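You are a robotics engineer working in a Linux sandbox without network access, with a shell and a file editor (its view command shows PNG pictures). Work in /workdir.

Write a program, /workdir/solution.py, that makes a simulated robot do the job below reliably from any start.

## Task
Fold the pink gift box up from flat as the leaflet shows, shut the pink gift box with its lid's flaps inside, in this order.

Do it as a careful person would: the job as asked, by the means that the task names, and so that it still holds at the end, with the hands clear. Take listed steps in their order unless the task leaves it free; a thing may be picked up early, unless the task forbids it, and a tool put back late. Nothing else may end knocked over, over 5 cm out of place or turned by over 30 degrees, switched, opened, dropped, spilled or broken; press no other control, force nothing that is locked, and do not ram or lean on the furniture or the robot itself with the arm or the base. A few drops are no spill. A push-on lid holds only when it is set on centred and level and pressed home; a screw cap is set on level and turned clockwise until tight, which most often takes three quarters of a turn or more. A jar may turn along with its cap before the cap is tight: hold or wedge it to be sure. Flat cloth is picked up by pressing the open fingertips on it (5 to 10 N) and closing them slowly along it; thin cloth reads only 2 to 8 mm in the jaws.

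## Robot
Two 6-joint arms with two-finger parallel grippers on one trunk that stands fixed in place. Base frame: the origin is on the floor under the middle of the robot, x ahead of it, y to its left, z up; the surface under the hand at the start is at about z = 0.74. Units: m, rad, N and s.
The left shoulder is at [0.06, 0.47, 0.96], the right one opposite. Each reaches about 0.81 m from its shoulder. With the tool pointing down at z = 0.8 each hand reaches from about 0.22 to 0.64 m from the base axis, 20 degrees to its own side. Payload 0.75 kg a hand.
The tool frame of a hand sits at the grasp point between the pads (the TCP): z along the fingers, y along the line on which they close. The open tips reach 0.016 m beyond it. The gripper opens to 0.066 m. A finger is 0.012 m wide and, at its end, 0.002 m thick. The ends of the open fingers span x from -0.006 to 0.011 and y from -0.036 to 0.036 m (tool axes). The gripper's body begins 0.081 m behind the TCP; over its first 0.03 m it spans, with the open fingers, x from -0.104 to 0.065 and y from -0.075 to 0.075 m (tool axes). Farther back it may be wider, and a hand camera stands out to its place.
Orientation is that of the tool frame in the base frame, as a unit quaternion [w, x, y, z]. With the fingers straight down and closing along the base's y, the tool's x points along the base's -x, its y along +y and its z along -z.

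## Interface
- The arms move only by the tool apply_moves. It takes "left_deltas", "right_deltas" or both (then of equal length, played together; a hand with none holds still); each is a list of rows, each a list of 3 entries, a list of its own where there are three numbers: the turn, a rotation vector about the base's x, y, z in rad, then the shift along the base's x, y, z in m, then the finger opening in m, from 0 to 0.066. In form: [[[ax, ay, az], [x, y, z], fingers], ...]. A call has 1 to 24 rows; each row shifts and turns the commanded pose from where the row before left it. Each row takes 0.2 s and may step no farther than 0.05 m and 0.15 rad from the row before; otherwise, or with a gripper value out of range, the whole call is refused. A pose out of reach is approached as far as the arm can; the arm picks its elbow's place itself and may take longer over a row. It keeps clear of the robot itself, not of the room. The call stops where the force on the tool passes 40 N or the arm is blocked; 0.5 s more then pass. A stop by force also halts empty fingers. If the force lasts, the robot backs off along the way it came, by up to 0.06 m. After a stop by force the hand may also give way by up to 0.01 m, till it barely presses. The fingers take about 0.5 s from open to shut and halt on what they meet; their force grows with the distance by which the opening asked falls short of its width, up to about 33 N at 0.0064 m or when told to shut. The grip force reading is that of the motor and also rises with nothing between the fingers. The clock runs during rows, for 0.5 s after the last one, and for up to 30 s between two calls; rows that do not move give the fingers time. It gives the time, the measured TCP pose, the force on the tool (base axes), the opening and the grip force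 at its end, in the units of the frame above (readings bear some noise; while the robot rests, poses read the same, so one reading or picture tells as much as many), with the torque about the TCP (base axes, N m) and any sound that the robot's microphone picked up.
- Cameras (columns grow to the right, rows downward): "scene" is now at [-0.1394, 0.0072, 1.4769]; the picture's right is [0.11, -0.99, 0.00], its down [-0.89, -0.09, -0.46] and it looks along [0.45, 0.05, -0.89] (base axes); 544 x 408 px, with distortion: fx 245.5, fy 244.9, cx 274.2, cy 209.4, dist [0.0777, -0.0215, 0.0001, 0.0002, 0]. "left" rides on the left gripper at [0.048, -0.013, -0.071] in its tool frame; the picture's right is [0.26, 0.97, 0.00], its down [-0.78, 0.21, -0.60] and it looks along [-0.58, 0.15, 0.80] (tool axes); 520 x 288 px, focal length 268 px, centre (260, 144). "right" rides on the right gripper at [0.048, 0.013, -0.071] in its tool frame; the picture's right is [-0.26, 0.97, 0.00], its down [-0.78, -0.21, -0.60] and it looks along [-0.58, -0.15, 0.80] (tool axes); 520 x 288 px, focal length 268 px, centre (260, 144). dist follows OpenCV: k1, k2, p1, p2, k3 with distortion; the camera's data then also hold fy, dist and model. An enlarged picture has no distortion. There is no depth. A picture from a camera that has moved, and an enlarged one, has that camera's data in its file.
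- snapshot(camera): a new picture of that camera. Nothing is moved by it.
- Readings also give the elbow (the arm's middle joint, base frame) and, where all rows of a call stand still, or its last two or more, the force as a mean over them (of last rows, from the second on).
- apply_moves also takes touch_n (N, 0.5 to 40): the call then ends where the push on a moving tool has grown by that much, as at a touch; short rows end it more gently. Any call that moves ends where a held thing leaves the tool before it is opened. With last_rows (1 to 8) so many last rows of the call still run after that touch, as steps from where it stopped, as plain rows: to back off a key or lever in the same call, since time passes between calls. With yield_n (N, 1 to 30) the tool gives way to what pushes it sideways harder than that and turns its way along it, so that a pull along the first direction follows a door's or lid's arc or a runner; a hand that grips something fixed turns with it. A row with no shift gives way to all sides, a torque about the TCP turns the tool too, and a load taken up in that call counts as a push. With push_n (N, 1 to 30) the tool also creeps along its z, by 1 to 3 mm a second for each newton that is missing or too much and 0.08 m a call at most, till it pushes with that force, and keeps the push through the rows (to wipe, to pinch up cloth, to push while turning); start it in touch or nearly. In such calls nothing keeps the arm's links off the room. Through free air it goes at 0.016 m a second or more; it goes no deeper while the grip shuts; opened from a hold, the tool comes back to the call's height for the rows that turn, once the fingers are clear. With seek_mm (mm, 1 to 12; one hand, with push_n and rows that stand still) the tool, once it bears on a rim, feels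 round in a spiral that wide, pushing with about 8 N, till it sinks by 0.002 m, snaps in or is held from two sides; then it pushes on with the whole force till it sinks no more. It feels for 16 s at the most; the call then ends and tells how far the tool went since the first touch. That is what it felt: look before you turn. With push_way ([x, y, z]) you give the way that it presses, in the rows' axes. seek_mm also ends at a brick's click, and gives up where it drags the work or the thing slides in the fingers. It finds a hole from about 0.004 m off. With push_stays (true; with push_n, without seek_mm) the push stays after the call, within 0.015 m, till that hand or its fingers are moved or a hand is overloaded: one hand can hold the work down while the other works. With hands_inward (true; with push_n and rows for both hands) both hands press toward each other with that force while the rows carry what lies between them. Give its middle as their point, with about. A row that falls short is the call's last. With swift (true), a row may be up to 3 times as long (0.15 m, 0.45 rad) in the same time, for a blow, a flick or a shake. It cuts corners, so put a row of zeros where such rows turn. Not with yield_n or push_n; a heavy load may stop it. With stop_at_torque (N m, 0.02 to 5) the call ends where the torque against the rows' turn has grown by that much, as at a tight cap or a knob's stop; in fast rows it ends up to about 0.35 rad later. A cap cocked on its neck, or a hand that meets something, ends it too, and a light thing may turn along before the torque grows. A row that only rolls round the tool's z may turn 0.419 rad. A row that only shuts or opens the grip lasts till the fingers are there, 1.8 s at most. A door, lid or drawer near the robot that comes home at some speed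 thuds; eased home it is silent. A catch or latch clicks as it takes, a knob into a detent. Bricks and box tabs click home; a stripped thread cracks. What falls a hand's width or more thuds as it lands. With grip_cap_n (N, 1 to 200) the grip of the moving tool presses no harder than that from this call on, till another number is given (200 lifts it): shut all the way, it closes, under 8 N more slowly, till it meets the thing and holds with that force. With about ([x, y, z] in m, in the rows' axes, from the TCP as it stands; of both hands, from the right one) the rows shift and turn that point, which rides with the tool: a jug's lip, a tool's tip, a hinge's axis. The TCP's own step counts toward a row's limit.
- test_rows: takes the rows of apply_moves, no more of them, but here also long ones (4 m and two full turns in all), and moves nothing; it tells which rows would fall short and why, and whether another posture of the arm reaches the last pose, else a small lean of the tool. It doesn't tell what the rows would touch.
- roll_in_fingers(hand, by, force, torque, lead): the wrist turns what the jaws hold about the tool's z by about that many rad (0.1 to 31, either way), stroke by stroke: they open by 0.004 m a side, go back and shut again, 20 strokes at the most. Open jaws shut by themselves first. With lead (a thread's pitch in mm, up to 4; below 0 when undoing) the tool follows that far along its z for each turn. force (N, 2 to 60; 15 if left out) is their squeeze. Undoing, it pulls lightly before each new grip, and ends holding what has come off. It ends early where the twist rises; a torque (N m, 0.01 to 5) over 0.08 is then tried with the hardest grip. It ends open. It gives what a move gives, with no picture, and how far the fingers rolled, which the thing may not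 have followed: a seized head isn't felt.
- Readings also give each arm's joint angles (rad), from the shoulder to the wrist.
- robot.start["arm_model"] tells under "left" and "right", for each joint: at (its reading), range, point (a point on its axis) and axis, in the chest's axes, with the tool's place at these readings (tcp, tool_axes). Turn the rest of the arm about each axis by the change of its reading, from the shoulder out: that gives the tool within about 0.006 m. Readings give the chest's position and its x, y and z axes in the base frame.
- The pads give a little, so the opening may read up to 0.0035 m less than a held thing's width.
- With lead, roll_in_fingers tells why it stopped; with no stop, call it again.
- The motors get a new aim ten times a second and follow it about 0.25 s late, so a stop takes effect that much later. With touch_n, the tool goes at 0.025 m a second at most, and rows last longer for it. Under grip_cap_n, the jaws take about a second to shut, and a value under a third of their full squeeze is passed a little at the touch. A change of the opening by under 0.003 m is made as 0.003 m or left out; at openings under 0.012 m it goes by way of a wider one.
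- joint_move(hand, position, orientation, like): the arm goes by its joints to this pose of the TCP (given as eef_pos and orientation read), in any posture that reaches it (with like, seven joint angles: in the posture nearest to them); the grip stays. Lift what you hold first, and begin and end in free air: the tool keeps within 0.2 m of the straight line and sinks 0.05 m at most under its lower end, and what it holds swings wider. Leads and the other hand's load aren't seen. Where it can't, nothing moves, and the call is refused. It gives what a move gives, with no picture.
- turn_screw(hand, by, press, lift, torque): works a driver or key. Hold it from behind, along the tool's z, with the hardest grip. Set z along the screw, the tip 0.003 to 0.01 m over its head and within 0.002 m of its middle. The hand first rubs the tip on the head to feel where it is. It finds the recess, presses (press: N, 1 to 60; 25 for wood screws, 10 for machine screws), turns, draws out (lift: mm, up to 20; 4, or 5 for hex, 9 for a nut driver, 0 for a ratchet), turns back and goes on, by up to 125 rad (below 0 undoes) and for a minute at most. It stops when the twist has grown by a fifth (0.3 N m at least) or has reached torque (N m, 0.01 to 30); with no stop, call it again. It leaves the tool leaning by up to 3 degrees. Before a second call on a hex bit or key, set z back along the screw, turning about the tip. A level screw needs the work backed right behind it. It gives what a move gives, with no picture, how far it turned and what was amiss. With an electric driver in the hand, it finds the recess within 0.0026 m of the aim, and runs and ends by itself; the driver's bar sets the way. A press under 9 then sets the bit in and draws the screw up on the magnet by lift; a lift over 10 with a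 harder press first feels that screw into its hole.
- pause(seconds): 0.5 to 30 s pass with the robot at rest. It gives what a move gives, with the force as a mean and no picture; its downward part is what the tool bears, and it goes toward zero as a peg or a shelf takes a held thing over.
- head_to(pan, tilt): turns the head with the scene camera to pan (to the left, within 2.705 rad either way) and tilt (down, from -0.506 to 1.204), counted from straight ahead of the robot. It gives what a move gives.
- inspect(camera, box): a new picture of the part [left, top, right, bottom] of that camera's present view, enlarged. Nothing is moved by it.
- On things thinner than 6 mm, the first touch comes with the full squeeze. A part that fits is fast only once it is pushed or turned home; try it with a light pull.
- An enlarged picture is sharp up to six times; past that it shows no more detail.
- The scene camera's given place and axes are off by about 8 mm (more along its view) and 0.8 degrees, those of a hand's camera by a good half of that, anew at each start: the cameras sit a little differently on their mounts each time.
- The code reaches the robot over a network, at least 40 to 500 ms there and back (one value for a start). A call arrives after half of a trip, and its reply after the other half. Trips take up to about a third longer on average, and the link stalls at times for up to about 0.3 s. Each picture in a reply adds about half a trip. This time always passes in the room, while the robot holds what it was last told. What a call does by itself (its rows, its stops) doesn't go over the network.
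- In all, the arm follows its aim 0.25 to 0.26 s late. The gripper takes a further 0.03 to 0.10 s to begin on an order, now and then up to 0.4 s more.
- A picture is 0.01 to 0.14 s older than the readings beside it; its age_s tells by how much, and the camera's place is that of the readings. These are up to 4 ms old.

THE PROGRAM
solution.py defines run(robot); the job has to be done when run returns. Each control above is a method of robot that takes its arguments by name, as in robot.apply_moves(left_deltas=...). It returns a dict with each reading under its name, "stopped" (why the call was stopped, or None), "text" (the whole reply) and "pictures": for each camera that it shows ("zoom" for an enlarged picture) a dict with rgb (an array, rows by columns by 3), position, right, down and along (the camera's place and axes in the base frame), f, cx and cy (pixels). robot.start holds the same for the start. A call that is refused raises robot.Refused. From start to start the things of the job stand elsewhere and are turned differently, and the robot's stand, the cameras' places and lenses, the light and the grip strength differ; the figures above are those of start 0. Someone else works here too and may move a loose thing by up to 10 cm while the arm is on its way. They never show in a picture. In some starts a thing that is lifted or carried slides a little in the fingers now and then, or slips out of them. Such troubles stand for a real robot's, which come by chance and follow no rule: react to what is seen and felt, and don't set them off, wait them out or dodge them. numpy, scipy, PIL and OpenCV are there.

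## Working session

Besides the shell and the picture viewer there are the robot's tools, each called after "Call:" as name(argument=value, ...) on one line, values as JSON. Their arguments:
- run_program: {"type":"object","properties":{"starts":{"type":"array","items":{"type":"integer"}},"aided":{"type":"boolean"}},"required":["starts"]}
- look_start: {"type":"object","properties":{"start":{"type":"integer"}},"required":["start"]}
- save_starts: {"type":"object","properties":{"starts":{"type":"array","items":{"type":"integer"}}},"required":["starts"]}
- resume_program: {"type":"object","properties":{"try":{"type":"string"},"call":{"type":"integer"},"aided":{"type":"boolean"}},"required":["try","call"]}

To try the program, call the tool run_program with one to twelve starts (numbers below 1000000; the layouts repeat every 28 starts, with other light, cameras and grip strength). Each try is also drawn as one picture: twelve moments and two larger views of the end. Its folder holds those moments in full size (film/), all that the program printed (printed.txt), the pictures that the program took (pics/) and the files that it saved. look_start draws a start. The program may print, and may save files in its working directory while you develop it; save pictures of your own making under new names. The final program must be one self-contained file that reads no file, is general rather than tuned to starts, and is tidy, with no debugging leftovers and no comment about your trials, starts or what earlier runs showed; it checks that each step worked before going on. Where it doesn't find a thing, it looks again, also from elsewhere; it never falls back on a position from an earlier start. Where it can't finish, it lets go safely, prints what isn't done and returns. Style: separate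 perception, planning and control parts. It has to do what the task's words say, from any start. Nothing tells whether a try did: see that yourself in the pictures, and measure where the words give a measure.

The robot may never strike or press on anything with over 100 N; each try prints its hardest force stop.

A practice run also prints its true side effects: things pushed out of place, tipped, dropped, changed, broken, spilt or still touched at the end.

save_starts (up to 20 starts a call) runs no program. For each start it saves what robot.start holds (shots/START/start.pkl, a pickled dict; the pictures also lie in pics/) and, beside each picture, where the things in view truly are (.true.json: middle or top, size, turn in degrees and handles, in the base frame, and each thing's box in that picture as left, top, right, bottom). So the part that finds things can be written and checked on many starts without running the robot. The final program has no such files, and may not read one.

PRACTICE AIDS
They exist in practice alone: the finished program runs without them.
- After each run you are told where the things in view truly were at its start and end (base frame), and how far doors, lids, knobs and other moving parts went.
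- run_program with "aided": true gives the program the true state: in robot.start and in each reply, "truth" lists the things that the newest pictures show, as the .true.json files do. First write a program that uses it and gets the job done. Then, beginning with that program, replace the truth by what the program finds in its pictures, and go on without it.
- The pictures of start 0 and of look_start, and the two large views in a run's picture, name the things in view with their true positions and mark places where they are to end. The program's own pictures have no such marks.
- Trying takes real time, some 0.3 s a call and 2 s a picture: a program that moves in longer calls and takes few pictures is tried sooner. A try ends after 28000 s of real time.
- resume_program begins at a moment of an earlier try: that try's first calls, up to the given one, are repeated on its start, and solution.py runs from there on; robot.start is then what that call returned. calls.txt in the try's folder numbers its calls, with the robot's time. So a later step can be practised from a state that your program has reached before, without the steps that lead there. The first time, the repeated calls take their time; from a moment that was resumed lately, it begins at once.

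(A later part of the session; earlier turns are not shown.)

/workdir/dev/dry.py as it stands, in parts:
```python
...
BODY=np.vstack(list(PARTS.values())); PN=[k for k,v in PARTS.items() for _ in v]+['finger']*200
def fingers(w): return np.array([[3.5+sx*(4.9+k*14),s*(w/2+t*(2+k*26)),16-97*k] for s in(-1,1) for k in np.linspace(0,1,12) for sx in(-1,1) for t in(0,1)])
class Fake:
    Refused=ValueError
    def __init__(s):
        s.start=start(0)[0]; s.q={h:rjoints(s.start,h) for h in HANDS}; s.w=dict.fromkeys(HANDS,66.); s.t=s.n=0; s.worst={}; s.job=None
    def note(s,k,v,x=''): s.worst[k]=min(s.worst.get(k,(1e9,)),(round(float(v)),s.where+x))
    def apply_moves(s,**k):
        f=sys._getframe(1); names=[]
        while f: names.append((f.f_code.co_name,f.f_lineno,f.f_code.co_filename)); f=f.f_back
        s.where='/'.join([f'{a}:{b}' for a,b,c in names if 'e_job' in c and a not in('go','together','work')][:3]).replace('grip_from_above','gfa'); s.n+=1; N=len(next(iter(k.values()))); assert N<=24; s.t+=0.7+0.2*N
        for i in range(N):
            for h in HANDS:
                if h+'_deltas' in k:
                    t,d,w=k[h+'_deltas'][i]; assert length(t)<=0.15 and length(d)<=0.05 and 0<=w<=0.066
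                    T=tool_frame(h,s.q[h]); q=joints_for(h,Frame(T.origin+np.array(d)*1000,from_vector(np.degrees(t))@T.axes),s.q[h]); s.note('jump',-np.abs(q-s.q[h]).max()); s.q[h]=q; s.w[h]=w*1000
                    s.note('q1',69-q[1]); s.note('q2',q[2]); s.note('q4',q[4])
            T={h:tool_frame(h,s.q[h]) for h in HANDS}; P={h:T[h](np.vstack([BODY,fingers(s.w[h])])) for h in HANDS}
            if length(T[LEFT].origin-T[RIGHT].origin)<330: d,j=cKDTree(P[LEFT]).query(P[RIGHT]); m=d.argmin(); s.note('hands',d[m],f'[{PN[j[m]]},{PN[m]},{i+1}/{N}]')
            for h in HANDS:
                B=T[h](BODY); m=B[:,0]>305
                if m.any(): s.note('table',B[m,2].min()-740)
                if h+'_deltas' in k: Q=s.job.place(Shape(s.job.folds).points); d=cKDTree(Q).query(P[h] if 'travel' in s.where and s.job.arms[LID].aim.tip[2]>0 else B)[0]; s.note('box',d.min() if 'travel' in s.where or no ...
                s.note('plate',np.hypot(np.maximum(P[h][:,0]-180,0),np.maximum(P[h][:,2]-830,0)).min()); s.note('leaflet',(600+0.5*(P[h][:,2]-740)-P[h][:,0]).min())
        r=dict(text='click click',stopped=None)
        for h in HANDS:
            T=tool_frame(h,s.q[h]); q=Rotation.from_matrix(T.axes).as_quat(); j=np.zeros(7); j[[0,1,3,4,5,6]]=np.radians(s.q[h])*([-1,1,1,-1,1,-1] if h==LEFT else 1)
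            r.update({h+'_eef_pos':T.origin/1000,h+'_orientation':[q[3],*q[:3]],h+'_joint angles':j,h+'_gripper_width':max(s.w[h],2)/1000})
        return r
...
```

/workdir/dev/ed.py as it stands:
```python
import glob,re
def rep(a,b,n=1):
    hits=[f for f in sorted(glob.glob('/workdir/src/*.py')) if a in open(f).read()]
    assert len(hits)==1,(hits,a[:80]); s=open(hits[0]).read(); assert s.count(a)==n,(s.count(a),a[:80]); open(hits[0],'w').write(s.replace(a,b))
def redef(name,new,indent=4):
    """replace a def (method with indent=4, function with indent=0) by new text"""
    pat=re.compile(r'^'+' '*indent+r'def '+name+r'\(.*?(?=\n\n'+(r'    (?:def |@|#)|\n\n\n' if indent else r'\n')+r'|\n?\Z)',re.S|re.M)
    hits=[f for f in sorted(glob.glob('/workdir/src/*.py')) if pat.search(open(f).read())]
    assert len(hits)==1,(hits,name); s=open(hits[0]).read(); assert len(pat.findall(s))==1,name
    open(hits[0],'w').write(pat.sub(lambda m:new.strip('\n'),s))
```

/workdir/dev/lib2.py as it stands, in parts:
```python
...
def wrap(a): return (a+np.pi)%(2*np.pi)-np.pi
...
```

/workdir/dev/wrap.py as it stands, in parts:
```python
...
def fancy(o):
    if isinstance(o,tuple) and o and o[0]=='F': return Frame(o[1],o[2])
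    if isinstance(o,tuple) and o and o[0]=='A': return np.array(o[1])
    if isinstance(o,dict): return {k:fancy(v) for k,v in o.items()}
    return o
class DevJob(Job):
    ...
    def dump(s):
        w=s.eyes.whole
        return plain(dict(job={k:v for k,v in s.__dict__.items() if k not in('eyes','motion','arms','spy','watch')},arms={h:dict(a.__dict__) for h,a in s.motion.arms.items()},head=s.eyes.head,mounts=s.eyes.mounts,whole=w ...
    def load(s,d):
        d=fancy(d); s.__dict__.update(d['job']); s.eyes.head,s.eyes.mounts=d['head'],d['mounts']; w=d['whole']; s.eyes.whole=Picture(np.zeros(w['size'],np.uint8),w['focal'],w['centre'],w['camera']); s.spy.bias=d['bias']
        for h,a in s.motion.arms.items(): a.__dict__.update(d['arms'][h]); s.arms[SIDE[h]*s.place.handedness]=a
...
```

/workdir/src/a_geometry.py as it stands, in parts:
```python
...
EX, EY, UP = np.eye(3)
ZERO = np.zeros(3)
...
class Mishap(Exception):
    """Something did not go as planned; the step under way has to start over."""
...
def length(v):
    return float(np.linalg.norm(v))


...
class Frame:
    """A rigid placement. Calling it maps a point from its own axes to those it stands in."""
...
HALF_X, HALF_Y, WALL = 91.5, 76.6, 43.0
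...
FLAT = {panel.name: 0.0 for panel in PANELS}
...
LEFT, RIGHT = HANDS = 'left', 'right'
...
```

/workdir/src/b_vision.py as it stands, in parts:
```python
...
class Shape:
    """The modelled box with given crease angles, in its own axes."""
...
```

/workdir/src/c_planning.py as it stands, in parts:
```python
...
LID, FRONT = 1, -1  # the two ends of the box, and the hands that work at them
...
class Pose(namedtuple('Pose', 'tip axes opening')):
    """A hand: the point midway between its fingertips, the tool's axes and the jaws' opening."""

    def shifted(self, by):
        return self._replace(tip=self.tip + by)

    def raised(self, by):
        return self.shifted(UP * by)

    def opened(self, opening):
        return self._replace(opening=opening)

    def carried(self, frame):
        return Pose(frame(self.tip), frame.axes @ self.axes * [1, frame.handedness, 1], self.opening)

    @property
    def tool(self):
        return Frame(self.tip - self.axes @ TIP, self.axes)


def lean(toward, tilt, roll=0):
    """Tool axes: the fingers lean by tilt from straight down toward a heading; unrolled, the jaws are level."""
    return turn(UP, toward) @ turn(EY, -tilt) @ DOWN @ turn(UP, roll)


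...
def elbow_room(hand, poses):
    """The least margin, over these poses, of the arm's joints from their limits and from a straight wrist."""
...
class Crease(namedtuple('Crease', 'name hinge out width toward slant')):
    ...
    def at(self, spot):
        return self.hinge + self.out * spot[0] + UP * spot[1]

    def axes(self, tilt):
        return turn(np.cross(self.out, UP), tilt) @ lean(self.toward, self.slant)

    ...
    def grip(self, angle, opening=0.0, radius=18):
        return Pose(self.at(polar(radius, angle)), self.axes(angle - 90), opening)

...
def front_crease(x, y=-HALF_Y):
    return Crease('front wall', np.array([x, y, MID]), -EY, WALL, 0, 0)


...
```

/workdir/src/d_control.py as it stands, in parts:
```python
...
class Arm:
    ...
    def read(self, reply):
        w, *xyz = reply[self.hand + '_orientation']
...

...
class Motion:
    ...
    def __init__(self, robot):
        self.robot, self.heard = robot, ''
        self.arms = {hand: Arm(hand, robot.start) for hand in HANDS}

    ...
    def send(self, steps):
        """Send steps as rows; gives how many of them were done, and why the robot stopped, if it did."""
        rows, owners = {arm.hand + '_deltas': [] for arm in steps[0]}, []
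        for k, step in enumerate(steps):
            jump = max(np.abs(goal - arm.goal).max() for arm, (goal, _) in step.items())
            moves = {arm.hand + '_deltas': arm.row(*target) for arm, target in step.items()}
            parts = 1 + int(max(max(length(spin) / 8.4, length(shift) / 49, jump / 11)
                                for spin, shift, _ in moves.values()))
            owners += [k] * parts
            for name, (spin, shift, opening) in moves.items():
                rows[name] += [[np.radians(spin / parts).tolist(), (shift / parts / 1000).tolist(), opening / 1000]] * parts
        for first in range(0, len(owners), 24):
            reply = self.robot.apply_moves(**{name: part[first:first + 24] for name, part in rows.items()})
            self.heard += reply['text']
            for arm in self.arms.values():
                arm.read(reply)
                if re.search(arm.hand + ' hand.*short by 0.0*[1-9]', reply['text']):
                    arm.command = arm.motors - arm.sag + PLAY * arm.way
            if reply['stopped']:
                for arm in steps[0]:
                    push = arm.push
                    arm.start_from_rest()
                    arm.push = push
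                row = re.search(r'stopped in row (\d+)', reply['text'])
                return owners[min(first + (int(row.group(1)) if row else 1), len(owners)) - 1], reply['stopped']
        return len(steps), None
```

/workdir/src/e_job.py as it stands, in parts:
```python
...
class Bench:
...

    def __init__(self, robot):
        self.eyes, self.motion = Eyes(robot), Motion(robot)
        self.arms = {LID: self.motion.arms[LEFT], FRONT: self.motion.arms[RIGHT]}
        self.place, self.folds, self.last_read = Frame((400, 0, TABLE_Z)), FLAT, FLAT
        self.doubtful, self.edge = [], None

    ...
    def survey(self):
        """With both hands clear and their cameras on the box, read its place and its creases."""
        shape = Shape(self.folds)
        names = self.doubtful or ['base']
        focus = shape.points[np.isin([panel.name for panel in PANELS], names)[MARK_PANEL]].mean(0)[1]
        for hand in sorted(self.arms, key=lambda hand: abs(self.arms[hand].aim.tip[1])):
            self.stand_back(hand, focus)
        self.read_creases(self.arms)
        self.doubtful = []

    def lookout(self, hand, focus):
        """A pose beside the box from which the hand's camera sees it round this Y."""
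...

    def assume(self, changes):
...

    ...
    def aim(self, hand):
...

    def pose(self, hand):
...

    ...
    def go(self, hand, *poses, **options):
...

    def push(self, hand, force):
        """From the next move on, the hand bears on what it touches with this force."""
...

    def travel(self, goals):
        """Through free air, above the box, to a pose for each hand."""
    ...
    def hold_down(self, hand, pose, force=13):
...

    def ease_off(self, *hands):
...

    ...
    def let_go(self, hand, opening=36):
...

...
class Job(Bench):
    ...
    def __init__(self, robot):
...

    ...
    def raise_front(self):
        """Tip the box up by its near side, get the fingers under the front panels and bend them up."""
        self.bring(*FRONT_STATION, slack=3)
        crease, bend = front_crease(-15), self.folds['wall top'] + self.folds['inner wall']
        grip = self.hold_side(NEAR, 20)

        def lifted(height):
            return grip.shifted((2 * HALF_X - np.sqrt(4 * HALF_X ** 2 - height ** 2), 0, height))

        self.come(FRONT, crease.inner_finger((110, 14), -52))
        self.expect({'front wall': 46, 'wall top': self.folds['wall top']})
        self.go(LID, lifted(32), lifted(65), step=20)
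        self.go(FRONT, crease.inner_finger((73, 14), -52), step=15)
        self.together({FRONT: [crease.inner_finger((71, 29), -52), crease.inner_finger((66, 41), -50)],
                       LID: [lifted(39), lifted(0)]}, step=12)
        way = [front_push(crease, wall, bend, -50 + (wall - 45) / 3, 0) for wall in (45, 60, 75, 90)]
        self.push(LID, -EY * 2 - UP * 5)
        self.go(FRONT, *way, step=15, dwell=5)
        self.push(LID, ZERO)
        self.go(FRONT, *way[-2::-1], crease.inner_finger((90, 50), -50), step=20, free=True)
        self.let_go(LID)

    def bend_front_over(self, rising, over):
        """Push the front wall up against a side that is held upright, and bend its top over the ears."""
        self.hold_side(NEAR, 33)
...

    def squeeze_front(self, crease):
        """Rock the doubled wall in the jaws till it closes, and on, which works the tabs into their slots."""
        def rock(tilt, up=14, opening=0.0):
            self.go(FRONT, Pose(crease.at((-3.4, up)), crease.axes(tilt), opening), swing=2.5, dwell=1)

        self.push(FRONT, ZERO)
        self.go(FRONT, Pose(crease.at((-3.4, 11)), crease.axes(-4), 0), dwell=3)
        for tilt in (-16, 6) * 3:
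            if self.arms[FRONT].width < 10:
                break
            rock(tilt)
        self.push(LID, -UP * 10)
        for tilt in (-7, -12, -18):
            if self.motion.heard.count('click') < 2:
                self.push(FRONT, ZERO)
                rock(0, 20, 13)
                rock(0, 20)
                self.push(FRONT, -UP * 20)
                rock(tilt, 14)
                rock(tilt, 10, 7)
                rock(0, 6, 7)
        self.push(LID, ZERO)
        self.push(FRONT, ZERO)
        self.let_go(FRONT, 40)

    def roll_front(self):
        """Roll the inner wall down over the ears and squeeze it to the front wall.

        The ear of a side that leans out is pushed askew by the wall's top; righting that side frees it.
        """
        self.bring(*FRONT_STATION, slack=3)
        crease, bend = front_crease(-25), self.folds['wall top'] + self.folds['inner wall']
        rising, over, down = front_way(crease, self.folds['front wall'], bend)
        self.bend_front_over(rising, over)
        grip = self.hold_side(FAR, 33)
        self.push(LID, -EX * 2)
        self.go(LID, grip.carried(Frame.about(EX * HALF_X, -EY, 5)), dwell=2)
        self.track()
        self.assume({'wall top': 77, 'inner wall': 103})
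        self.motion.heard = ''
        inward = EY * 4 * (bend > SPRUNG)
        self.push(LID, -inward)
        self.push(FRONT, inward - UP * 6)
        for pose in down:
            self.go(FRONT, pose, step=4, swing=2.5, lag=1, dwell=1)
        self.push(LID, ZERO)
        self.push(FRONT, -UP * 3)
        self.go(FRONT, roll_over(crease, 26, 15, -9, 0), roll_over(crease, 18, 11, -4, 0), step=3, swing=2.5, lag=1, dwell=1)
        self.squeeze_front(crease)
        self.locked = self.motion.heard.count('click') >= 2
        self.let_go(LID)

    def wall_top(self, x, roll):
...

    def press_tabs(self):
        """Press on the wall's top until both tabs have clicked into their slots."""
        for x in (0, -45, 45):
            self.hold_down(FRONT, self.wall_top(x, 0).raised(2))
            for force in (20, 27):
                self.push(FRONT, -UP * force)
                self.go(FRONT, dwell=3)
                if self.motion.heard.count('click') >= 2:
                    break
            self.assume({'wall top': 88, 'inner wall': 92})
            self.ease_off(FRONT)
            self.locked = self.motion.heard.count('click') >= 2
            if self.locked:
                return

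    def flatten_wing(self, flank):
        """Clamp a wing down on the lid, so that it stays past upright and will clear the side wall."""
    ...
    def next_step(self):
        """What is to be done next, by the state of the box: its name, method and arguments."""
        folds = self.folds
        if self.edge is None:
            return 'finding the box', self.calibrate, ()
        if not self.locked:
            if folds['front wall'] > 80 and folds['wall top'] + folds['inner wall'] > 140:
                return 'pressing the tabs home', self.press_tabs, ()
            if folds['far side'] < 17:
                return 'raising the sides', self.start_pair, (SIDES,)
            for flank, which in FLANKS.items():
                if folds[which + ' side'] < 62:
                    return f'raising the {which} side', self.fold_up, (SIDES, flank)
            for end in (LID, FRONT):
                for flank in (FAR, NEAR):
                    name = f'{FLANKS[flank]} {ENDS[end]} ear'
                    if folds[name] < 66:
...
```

```bash
cd /workdir; cat > dev/q2.py <<'E'
src=open('/workdir/dev/dry.py').read(); exec(src[:src.index('class Fake')])
folds={**FLAT,**{k:90 for k in FLAT if 'side' in k or 'ear' in k or k in('front wall','wall top','inner wall')}}
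Q=cKDTree(Shape(folds).points)
def pts(p): return p.tool(np.vstack([BODY,fingers(p.opening)]))
res=[]
for xF in (-25,0,15):
  for sl in (0,20):
    F=Pose(front_crease(xF).at((-3.4,14)),front_crease(xF)._replace(slant=sl).axes(0),9); TF=cKDTree(pts(F)); out=[]
    for x in (-75,-60,45,60,75):
      for toward in range(-130,-9,15):
        for tilt in (25,35,45,55):
          for roll in (0,90,-90,180):
            ax=lean(toward,tilt,roll); span=max(10*abs(ax[1,0]),9*abs(ax[1,1]))
            if span<7: continue
            p=Pose(np.array([x,-HALF_Y+6,50]),ax,5); P=pts(p)
            c=min(TF.query(P)[0].min(),TF.query(P+[0,0,12])[0].min()); 
            if c<14: continue
            b=Q.query(P[:len(BODY)])[0].min()
            room=min(elbow_room(LEFT,[q.carried(Frame((417+dx,-42+dy,740))) for q in (p.raised(30),p)]) for dx in(-10,10) for dy in(-15,15))
            plate=np.hypot(np.maximum(P[:,0]+417-180,0),np.maximum(P[:,2]+740-830,0)).min()
            if room>3 and b>15: out.append((round(c),xF,sl,x,toward,tilt,roll,round(b),round(room),round(plate),round(span,1)))
    for o in sorted(out)[::-1][:7]: print(o)
    print()
E
python3 dev/q2.py
```

```text
(27, 0, 0, -75, -25, 55, 180, 53, 19, 0, np.float64(8.2))
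(27, 0, 0, -75, -25, 55, 0, 54, 20, 25, np.float64(8.2))
(26, 0, 0, -75, -25, 55, 90, 43, 18, 18, np.float64(9.1))
(23, 0, 0, -75, -25, 45, 0, 59, 19, 31, np.float64(8.2))
(23, 0, 0, -75, -40, 55, 90, 30, 11, 14, np.float64(7.7))
(21, 0, 0, -75, -25, 45, 90, 51, 18, 22, np.float64(9.1))
(19, 0, 0, -75, -25, 45, 180, 63, 20, 0, np.float64(8.2))


(39, 15, 0, -75, -25, 55, 180, 53, 19, 0, np.float64(8.2))
(39, 15, 0, -75, -25, 55, 0, 54, 20, 25, np.float64(8.2))
(38, 15, 0, -75, -25, 55, 90, 43, 18, 18, np.float64(9.1))
(36, 15, 0, -75, -25, 45, 0, 59, 19, 31, np.float64(8.2))
(36, 15, 0, -75, -40, 55, 90, 30, 11, 14, np.float64(7.7))
(35, 15, 0, -75, -25, 45, 90, 51, 18, 22, np.float64(9.1))
(32, 15, 0, -75, -25, 45, 180, 63, 20, 0, np.float64(8.2))
```

```bash
cd /workdir; python3 - <<'E'
exec(open('/workdir/dev/ed.py').read())
redef('squeeze_front','''
    def squeeze_front(self, crease):
        """Rock the doubled wall in the jaws till it closes, and keep it shut with a light grip."""
        def pinch(tilt, up=14, opening=0.0):
            self.go(FRONT, Pose(crease.at((-3.4, up)), crease.axes(tilt), opening), swing=2.5, dwell=2)

        self.push(FRONT, ZERO)
        pinch(-4, 11)
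        for tilt in (-16, 6) * 3:
            if self.arms[FRONT].width < 10:
                break
            pinch(tilt)
        pinch(0)
        if self.arms[FRONT].width > 10.5:
            raise Mishap('the front wall does not close')
        pinch(0, opening=7.5)
''')
redef('press_tabs','''
    def press_tabs(self):
        """Come round the hand that holds the front wall, and press on its top till both tabs have clicked home."""
        axes = lean(-25, 45, 90)
        self.travel({LID: Pose(np.array([-105, 40, 100]), axes, 0.0)})
        for inward in (6, 2.5, 9.5):
            self.hold_down(LID, Pose(np.array([-75, inward - HALF_Y, WALL + 7]), axes, 0.0))
            for force in (20, 26):
                if not self.locked:
                    self.push(LID, -UP * force)
                    self.go(LID, dwell=3)
            self.ease_off(LID)
            if self.locked:
                self.assume({'wall top': 90, 'inner wall': 90})
                break
''')
rep('''        self.locked = self.motion.heard.count('click') >= 2
        self.let_go(LID)
''','''        self.let_go(LID)
        self.press_tabs()
        self.let_go(FRONT, 30)
''')
rep('''        self.motion.heard = ''
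''','')
rep("front_crease(-25), self.folds['wall top']","front_crease(12), self.folds['wall top']")
rep("self.robot, self.heard = robot, ''","self.robot, self.clicks = robot, 0")
rep("self.heard += reply['text']","self.clicks += reply['text'].count('click')")
rep('''    def __init__(self, robot):
        super().__init__(robot)
        self.locked = False
''','''    @property
    def locked(self):
        return self.motion.clicks >= 2
''')
rep('''        if not self.locked:
            if folds['front wall'] > 80 and folds['wall top'] + folds['inner wall'] > 140:
                return 'pressing the tabs home', self.press_tabs, ()
''','''        if folds['front wall'] < 70:
            self.motion.clicks = 0
        if not self.locked:
''')
rep('''        for hand in sorted(self.arms, key=lambda hand: abs(self.arms[hand].aim.tip[1])):
            self.stand_back(hand, focus)
''','''        self.stand_back(focus, *self.arms)
''')
redef('stand_back','''
    def stand_back(self, focus, *hands):
        goals = {hand: self.lookout(hand, focus) for hand in hands}
        goals = {hand: pose for hand, pose in goals.items() if length(pose.tip - self.aim(hand).tip) > 25}
        if goals:
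            self.travel(goals)
''')
s=open('/workdir/src/e_job.py').read()
s=re.sub(r'self\.stand_back\((-?hand|FRONT|LID), ([^)]*)\)',r'self.stand_back(\2, \1)',s)
open('/workdir/src/e_job.py','w').write(s)
s=open('/workdir/dev/dry.py').read()
s=s.replace("r=dict(text='click click',stopped=None)","r=dict(text='click click' if 'press_tabs' in s.where and 'hold_down' not in s.where and 'travel' not in s.where else '',stopped=None)")
open('/workdir/dev/dry.py','w').write(s)
s=open('/workdir/dev/wrap.py').read()
s=s.replace("head=s.eyes.head,mounts","clicks=s.motion.clicks,head=s.eyes.head,mounts").replace("d=fancy(d); s.__dict__.update(d['job']);","d=fancy(d); s.motion.clicks=d.get('clicks',2*d['job'].pop('locked',0)); s.__dict__.update(d['job']);")
open('/workdir/dev/wrap.py','w').write(s)
E
grep -n stand_back src/e_job.py; python3 dev/dry.py
```

```text
90:        self.stand_back(focus, *self.arms)
170:    def stand_back(self, focus, *hands):
267:        self.stand_back(0, hand)
345:        self.stand_back(pair.middle, -hand)
355:        self.stand_back(pair.middle, -hand)
512:        self.stand_back(150, FRONT)
521:        self.stand_back(-150, FRONT)
549:        self.stand_back(0, FRONT)
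rolling the front wall in | box=2@travel:144/come:148/bend_front_over:412[lfinger] hands=4@travel:144/stand_back:174/survey:90[finger,cam,1/18]
raising the wings | q4=15@come:151/take:301/start_pair:336
raising the far wing | hands=18@shut_on_card:177/take:307/fold_up:354[d405,cam,1/9]
raising the back wall | hands=19@travel:144/come:148/gfa:192[d405,d405,11/14]
shutting the lid | box=15@come:151/gfa:192/carry:264[lcam]
Done: the box is folded up and its lid is shut.
calls 381 t 792
```

```bash
cd /workdir && wc -l src/* && cat src/e_job.py | sed -n 1,420p
```

```text
  203 src/a_geometry.py
  387 src/b_vision.py
  237 src/c_planning.py
  161 src/d_control.py
  641 src/e_job.py
 1629 total


# ======================================================================== handling the box

class Bench:
    """What is known of the box, and the looks and moves that all steps are made of.

    Poses and forces are given in the box's axes, hands as LID or FRONT.
    """

    def __init__(self, robot):
        self.eyes, self.motion = Eyes(robot), Motion(robot)
        self.arms = {LID: self.motion.arms[LEFT], FRONT: self.motion.arms[RIGHT]}
        self.place, self.folds, self.last_read = Frame((400, 0, TABLE_Z)), FLAT, FLAT
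        self.doubtful, self.edge = [], None

    # ---- looking

    def find_blank(self):
        for pan, aside in ((0, 330), (0, 420), (20, 420), (-20, 420)):
            self.motion.swing({arm: Pose(np.array([370, SIDE[hand] * aside, TABLE_Z + 200]), DOWN, OPEN)
                               for hand, arm in self.motion.arms.items()})
            self.eyes.turn_head(pan)
            try:
                rough = find_blank(self.eyes.scene(np.array([440, 600 * sin(pan), TABLE_Z]), 480))
            except Mishap:
                continue
            if rough.share > 0.45:
                return rough.place
        raise Mishap('the flat box is not in sight')

    def calibrate(self):
        """Find the blank, and learn from views of it where the hands and cameras truly are."""
        self.place = self.find_blank()
        before = fit_blank(self.eyes.box(self.place, FLAT), self.place, (12, 8, 5, 3, 3))
        shots = {hand: [] for hand in HANDS}
        for hand, arm in self.motion.arms.items():
            aside = arm.aim
            for pose in calibration_poses(hand):
                self.motion.swing({arm: pose})
                shots[hand].append((self.eyes.hand(arm), arm.motors))
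            self.motion.swing({arm: aside})
        scene = self.eyes.box(self.place, FLAT)
        if sighting([scene], [before.place], FLAT).share < 0.8 * before.share:
            raise Mishap('the box has been moved')
        true = calibrate(scene, shots, self.place)
        if true.share < 0.6:
            raise Mishap('the views of the box do not agree')
        scene.camera = scene.camera @ true.head
        self.edge = table_edge(scene, true.place.origin[2])
        self.place, self.eyes.head, self.eyes.mounts = true.place, true.head, true.mounts
        for hand, arm in self.motion.arms.items():
            arm.set_offsets(true.offsets[hand])
            self.arms[SIDE[hand] * self.place.handedness] = arm

    def track(self):
        """Follow the box with the head's camera; gives the view in which it was found."""
        view = self.eyes.box(self.place, self.folds)
        seen = locate(view, self.place, self.folds)
        if seen.share < 0.5:
            wide = self.eyes.box(self.place, self.folds, margin=190)
            other = self.eyes.box(locate(wide, self.place, self.folds, anywhere=True).place, self.folds)
            seen, view = max((seen, view), (locate(other, self.place, self.folds, anywhere=True), other),
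                             key=lambda option: option[0].share)
        if seen.share < 0.25:
            raise Mishap('the box is not in sight')
        self.place = seen.place
        return view

    def make_sure_of_place(self):
        before = self.place
        self.track()
        if max(length(self.place(EY * y) - before(EY * y)) for y in (-100, 200)) > 20:
            raise Mishap('the box has moved')

    def read_creases(self, hands):
        """Read the creases, whether they have gone where they should or have stayed where they were."""
        views = [self.track()] + [self.eyes.hand(self.arms[hand]) for hand in hands]
        seen = max((read_creases(views, locate(views[0], self.place, folds).place, folds, self.doubtful)
                    for folds in (self.folds, self.last_read)), key=lambda seen: seen.matched * (1 - 0.4 / seen.share))
        if seen.share < 0.35:
            raise Mishap('the box does not look as it should')
        self.place, self.folds, self.last_read = seen.place, seen.folds, seen.folds

    def survey(self):
        """With both hands clear and their cameras on the box, read its place and its creases."""
        shape = Shape(self.folds)
        names = self.doubtful or ['base']
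        focus = shape.points[np.isin([panel.name for panel in PANELS], names)[MARK_PANEL]].mean(0)[1]
        self.stand_back(focus, *self.arms)
        self.read_creases(self.arms)
        self.doubtful = []

    def lookout(self, hand, focus):
        """A pose beside the box from which the hand's camera sees it round this Y."""
        side = SIDE[self.arms[hand].hand]
        y = side * np.clip(side * self.place(EY * focus)[1] + 220, 160, 360)
        pose = Pose(np.array([380, y, self.place.origin[2] + max(self.ceiling(), 150)]), lean(-90 * side, 10), OPEN)
        return pose.carried(self.place.inverse())

    def assume(self, changes):
        self.folds = {**self.folds, **changes}

    def expect(self, changes):
        """Note what these creases should now be at, and that they have to be read again."""
        self.assume(changes)
        self.doubtful = [name for name in self.folds if name in changes or name in self.doubtful]

    # ---- moving

    def ceiling(self):
        return Shape(self.folds).points[:, 2].max() + 28

    def aim(self, hand):
        return self.arms[hand].aim.carried(self.place.inverse())

    def pose(self, hand):
        return self.arms[hand].pose.carried(self.place.inverse())

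    def choose(self, hand, options, plan):
        return first_in_reach(self.arms[hand].hand, self.place, options, plan)

    def together(self, paths, **options):
        self.motion.follow({self.arms[hand]: [pose.carried(self.place) for pose in path]
                            for hand, path in paths.items()}, **options)

    def go(self, hand, *poses, **options):
        self.together({hand: poses or [self.aim(hand)]}, **options)

    def push(self, hand, force):
        """From the next move on, the hand bears on what it touches with this force."""
        self.arms[hand].push = self.place.axes @ force

    def travel(self, goals):
        """Through free air, above the box, to a pose for each hand."""
        ceiling = self.ceiling()

        def clear(pose):
            return pose.raised(max(ceiling - pose.tip[2], 0))

        low = {hand: [clear(self.aim(hand))] for hand in goals if self.aim(hand).tip[2] < ceiling - 8}
        if low:
            self.together(low, free=True)
        self.motion.swing({self.arms[hand]: clear(pose).carried(self.place) for hand, pose in goals.items()})

    def come(self, hand, pose, above=12):
        """Down to a pose from above, after a last look at where the box is."""
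        self.travel({hand: pose.raised(50)})
        self.make_sure_of_place()
        self.go(hand, pose.raised(above), free=True, dwell=1)
        self.go(hand, pose, step=8)

    def pressing_pose(self, hand, x, y, flank=None, motions=()):
        def plan(axes):
            pose = resting_on(np.array([x, y, CARD]), axes)
            return [pose.raised(70), pose] + [pose.carried(motion) for motion in motions]

        return plan(self.choose(hand, leans(-90 * hand, 25, flank), plan))[1]

    def hold_down(self, hand, pose, force=13):
        self.come(hand, pose, above=15)
        self.push(hand, -UP * force)
        self.go(hand)

    def ease_off(self, *hands):
        for hand in hands:
            self.push(hand, ZERO)
        self.together({hand: [self.pose(hand).raised(18), self.pose(hand).raised(65)] for hand in hands}, free=True)

    def stand_back(self, focus, *hands):
        goals = {hand: self.lookout(hand, focus) for hand in hands}
        goals = {hand: pose for hand, pose in goals.items() if length(pose.tip - self.aim(hand).tip) > 25}
        if goals:
            self.travel(goals)

    def shut_on_card(self, hand, *poses):
        self.go(hand, *poses, dwell=3)
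        if not 0.7 < self.arms[hand].width < 12:
            raise Mishap('the fingers missed the card')
        self.arms[hand].holding = True

    def let_go(self, hand, opening=36):
        self.arms[hand].holding = False
        pose = self.aim(hand).opened(opening)
        self.go(hand, pose, dwell=2)
        self.go(hand, pose.shifted(-pose.axes[:, 2] * 30), pose.shifted(-pose.axes[:, 2] * 30).raised(25), free=True)

    def grip_from_above(self, hand, crease, angle, radius=18):
        """Take a panel that stands about upright; closing the jaws straightens it."""
        grip = crease.grip(90, radius=radius)
        aside = crease.out * 0.7 * crease.width * cos(angle)
        self.come(hand, grip.opened(50).shifted(aside), above=crease.width - radius + 10)
        self.shut_on_card(hand, grip.opened(25).shifted(aside / 2), grip)

    def retreat(self):
        """Let go of everything and draw both hands back along their fingers."""
        for hand, arm in self.arms.items():
            opening = max(arm.opening, 30) if arm.holding else arm.opening
            arm.holding = arm.firm = False
            self.push(hand, ZERO)
            pose = self.pose(hand).opened(opening)
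            if pose.tip[2] < self.ceiling():
                self.go(hand, pose, dwell=2)
                self.go(hand, pose.shifted(-pose.axes[:, 2] * 50), step=20, free=True)

    # ---- bringing the box to where a step is done

    def station(self, inward, y):
        """The box square to the table, its middle so far in from the table's edge."""
        side = self.place.handedness
        return Frame((self.edge + inward, side * y, self.place.origin[2]), np.diag([1, side, 1]))

    def is_at(self, goal, slack=1.0):
        off = goal.inverse() @ self.place
        return max(abs(off.origin[0]) / 4, abs(off.origin[1]) / 12, abs(off.yaw) / 2.5) < slack

    def bring(self, inward, y, slack=1.5):
        goal = self.station(inward, y)
        for _ in range(3):
            if self.is_at(goal, slack):
                return
            if self.folds['near side'] > 55:
                self.carry(goal)
            else:
                self.drag(goal)
            self.track()
        if not self.is_at(goal, 2 * slack):
            raise Mishap('the box could not be brought into place')

    def steer(self, hands, goal, lift, **options):
        """Move the hands, and the box with them, until the camera sees it at the goal."""
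        for _ in range(4):
            motion = self.place.inverse() @ goal
            self.together({hand: [self.aim(hand).raised(lift), self.aim(hand).carried(motion).raised(lift),
                                  self.aim(hand).carried(motion)] for hand in hands}, swing=4, dwell=1, **options)
            self.place = goal
            self.track()
            if self.is_at(goal):
                break

    def drag(self, goal):
        """Slide the flat card under the fingertips of both hands."""
        poses = {}
        for hand, y in ((LID, 170), (FRONT, -50)):
            x = np.clip(self.edge + 50 - self.place(EY * y)[0], -40, 60)
            poses[hand] = self.pressing_pose(hand, x, y, motions=[self.place.inverse() @ goal])
        self.travel({hand: pose.raised(50) for hand, pose in poses.items()})
        self.make_sure_of_place()
        self.together({hand: [pose.raised(15)] for hand, pose in poses.items()}, free=True, dwell=1)
        self.together({hand: [pose] for hand, pose in poses.items()}, step=6)
        for hand in poses:
            self.push(hand, -UP * 10)
        self.steer(poses, goal, 0, step=12)
        self.together({hand: [self.pose(hand)] for hand in poses}, step=12)
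        self.ease_off(*poses)

    def carry(self, goal):
        """Take the box by its near side wall and set it down at the goal."""
        spot, motion = np.array([-HALF_X, 20, 0]), self.place.inverse() @ goal
        hand = LID if (self.place(spot)[1] + goal(spot)[1]) * goal.handedness > 0 else FRONT
        crease = self.choose(hand, side_crease(NEAR, spot[1], hand).slants(), lambda option: [
            option.grip(90).raised(55), option.grip(90), option.grip(90).carried(motion),
            option.grip(90).carried(motion).raised(55)])
        self.grip_from_above(hand, crease, self.folds[crease.name])
        self.steer([hand], goal, 3, step=20, free=True)
        self.let_go(hand)
        self.stand_back(0, hand)


# ======================================================================== the steps of the job

class Pair(namedtuple('Pair', 'crease middle apart at_edge inside')):
    """A near and a far panel, and the two places for the box at which they are folded."""

    def spot(self, flank):
        """The near panel is folded by the hand at the front, the far one by that at the lid's end."""
        return self.crease(flank, self.middle + flank * self.apart, flank)


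SIDES = Pair(side_crease, 0, 50, (100, 5), (70, 55))
FRONT_STATION = 98, -42
WINGS = Pair(wing_crease, 203, 27, (88, -195), (66, -160))


class Job(Bench):
    """The leaflet's steps. Card springs back, so each panel is bent well past where it has to stay."""

    @property
    def locked(self):
        return self.motion.clicks >= 2

    def take(self, hand, crease, holder):
        """Get a panel into the jaws and upright; while it is scooped up, the other hand holds the card at holder."""
        start = self.folds[crease.name]
        self.expect({crease.name: start})
        if start > 58:
            self.grip_from_above(hand, crease, start)
        else:
            beside, rising, closing = scoop_way(crease, max(start, 0))
            self.hold_down(-hand, self.pressing_pose(-hand, *holder, flank=NEAR if crease.out[0] > 0 else FAR))
            self.come(hand, beside)
            self.go(hand, rising[0].shifted(crease.out), step=6)
            self.push(hand, -crease.out * 4)
            self.push(-hand, crease.out * 2.4 - UP * 13)
            self.go(hand, *rising, step=7)
            self.push(hand, -crease.out * 2)
            self.shut_on_card(hand, *closing)
            self.push(hand, ZERO)
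            self.push(-hand, -UP * 13)
        self.go(hand, crease.grip(90))
        if start <= 58:
            self.ease_off(-hand)

    def bend(self, hand, crease, top):
        """Bend the gripped panel over, and let it go where it will come to rest."""
        rest = 0.65 * (top - 18.5)
        self.go(hand, *[crease.grip(angle).raised(2) for angle in np.linspace(90, top, 4)[1:]], dwell=8)
        self.go(hand, *[crease.grip(angle).raised(1) for angle in np.linspace(top, rest + 4, 4)[1:]])
        self.expect({crease.name: rest})
        self.let_go(hand)

    def best_slant(self, hand, options, extra=lambda crease: []):
        """Of these ways to work at a crease, one in which the arm can scoop the panel up and bend it."""
        def plan(crease):
            beside, rising, _ = scoop_way(crease, np.clip(self.folds[crease.name], 0, 58))
            return [beside.raised(50), *rising[::3], *map(crease.grip, (90, 105, 120, 135)), *extra(crease)]

        return self.choose(hand, options, plan)

    def start_pair(self, pair):
        """Lift the near panel at the table's edge, crack the far crease by hoisting it, and fold the near one."""
        self.bring(*pair.at_edge)
        hand = FRONT
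        near = self.best_slant(hand, pair.spot(NEAR).slants(), lambda crease: hoist_way(crease, 56))
        far = pair.crease(FAR, pair.middle + 0.8 * pair.apart, -hand)
        self.take(hand, near, (15, pair.middle + 50))
        self.expect({near.name: 90})
        self.hold_down(-hand, self.pressing_pose(-hand, *far.at((0.6 * far.width, 0))[:2]), 12)
        self.expect({'far wing': 10, far.name: 24})
        way = hoist_way(near, 56)
        self.go(hand, *way[1:], step=20, dwell=8)
        self.push(-hand, ZERO)
        pose = self.pose(-hand)
        self.go(-hand, pose.shifted((5, 0, 20)), pose.shifted((10, 30, 80)), free=True)
        self.stand_back(pair.middle, -hand)
        self.go(hand, *way[-2::-1], step=20)
        self.bend(hand, near, 135)

    def fold_up(self, pair, flank):
        hand, crease = flank, pair.spot(flank)
        flat = flank == NEAR and self.folds[crease.name] < 20
        self.bring(*(pair.at_edge if flank == NEAR else pair.inside), slack=1.5 if flat else 3)
        crease = self.best_slant(hand, crease.slants())
        self.take(hand, crease, (-15 * flank, pair.middle - flank * 50))
        self.stand_back(pair.middle, -hand)
        self.bend(hand, crease, 135)

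    def fold_ear(self, flank, end):
        self.bring(70, 48 * end, slack=3)
        name = f'{FLANKS[flank]} {ENDS[end]} ear'
        start = self.folds[name]
        angles = np.linspace(start, 155, 9)
        flip = self.choose(end, (-1, 1), lambda option: [ear_grip(flank, end, start, option).raised(50)] + [
            ear_grip(flank, end, angle, option) for angle in angles])
        grip = ear_grip(flank, end, start, flip)
        top = unfold(self.folds)[name]((flank * 124, end * (EAR_Y + 34), MID))
        aside = (top - grip.tip) * [1, 1, 0]
        self.hold_down(-end, self.pressing_pose(-end, 0, -end * 145))
        self.expect({name: start})
        self.come(end, grip.opened(50).shifted(aside), above=32)
        self.shut_on_card(end, grip.opened(25).shifted(aside / 2), grip)
        self.go(end, *[ear_grip(flank, end, angle, flip).raised(4) for angle in angles], swing=7.5, dwell=8)
        self.go(end, *[ear_grip(flank, end, angle, flip).raised(2) for angle in (130, 105, 85)], swing=8)
        self.expect({name: 84})
        self.let_go(end, 30)
        self.ease_off(-end)

    def hold_side(self, flank, y):
        """Hold a side wall upright with the hand at the lid's end; gives that grip."""
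        side = self.choose(LID, side_crease(flank, y, LID)._replace(slant=30).slants(),
                           lambda option: [option.grip(90).raised(65), option.grip(90)])
        self.grip_from_above(LID, side, self.folds[side.name])
        self.assume({side.name: 90})
        return side.grip(90)

    def raise_front(self):
        """Tip the box up by its near side, get the fingers under the front panels and bend them up."""
        self.bring(*FRONT_STATION, slack=3)
        crease, bend = front_crease(-15), self.folds['wall top'] + self.folds['inner wall']
        grip = self.hold_side(NEAR, 20)

        def lifted(height):
            return grip.shifted((2 * HALF_X - np.sqrt(4 * HALF_X ** 2 - height ** 2), 0, height))

        self.come(FRONT, crease.inner_finger((110, 14), -52))
        self.expect({'front wall': 46, 'wall top': self.folds['wall top']})
        self.go(LID, lifted(32), lifted(65), step=20)
        self.go(FRONT, crease.inner_finger((73, 14), -52), step=15)
        self.together({FRONT: [crease.inner_finger((71, 29), -52), crease.inner_finger((66, 41), -50)],
                       LID: [lifted(39), lifted(0)]}, step=12)
        way = [front_push(crease, wall, bend, -50 + (wall - 45) / 3, 0) for wall in (45, 60, 75, 90)]
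        self.push(LID, -EY * 2 - UP * 5)
        self.go(FRONT, *way, step=15, dwell=5)
        self.push(LID, ZERO)
        self.go(FRONT, *way[-2::-1], crease.inner_finger((90, 50), -50), step=20, free=True)
        self.let_go(LID)

    def bend_front_over(self, rising, over):
        """Push the front wall up against a side that is held upright, and bend its top over the ears."""
        self.hold_side(NEAR, 33)
        self.push(LID, -UP * 10)
        self.come(FRONT, rising[0].shifted(-EY * 25))
        self.expect({'front wall': 90, 'wall top': 70, 'inner wall': 12})
        self.push(LID, -EY * 3 - UP * 10)
        self.push(FRONT, EY * 1.5)
        self.go(FRONT, *rising, step=12)
        self.push(FRONT, EY * 2 - UP * 3)
        self.go(FRONT, *over[:-1], step=8)
        self.push(LID, ZERO)
        self.push(FRONT, -EY * 2 - UP * 3)
```

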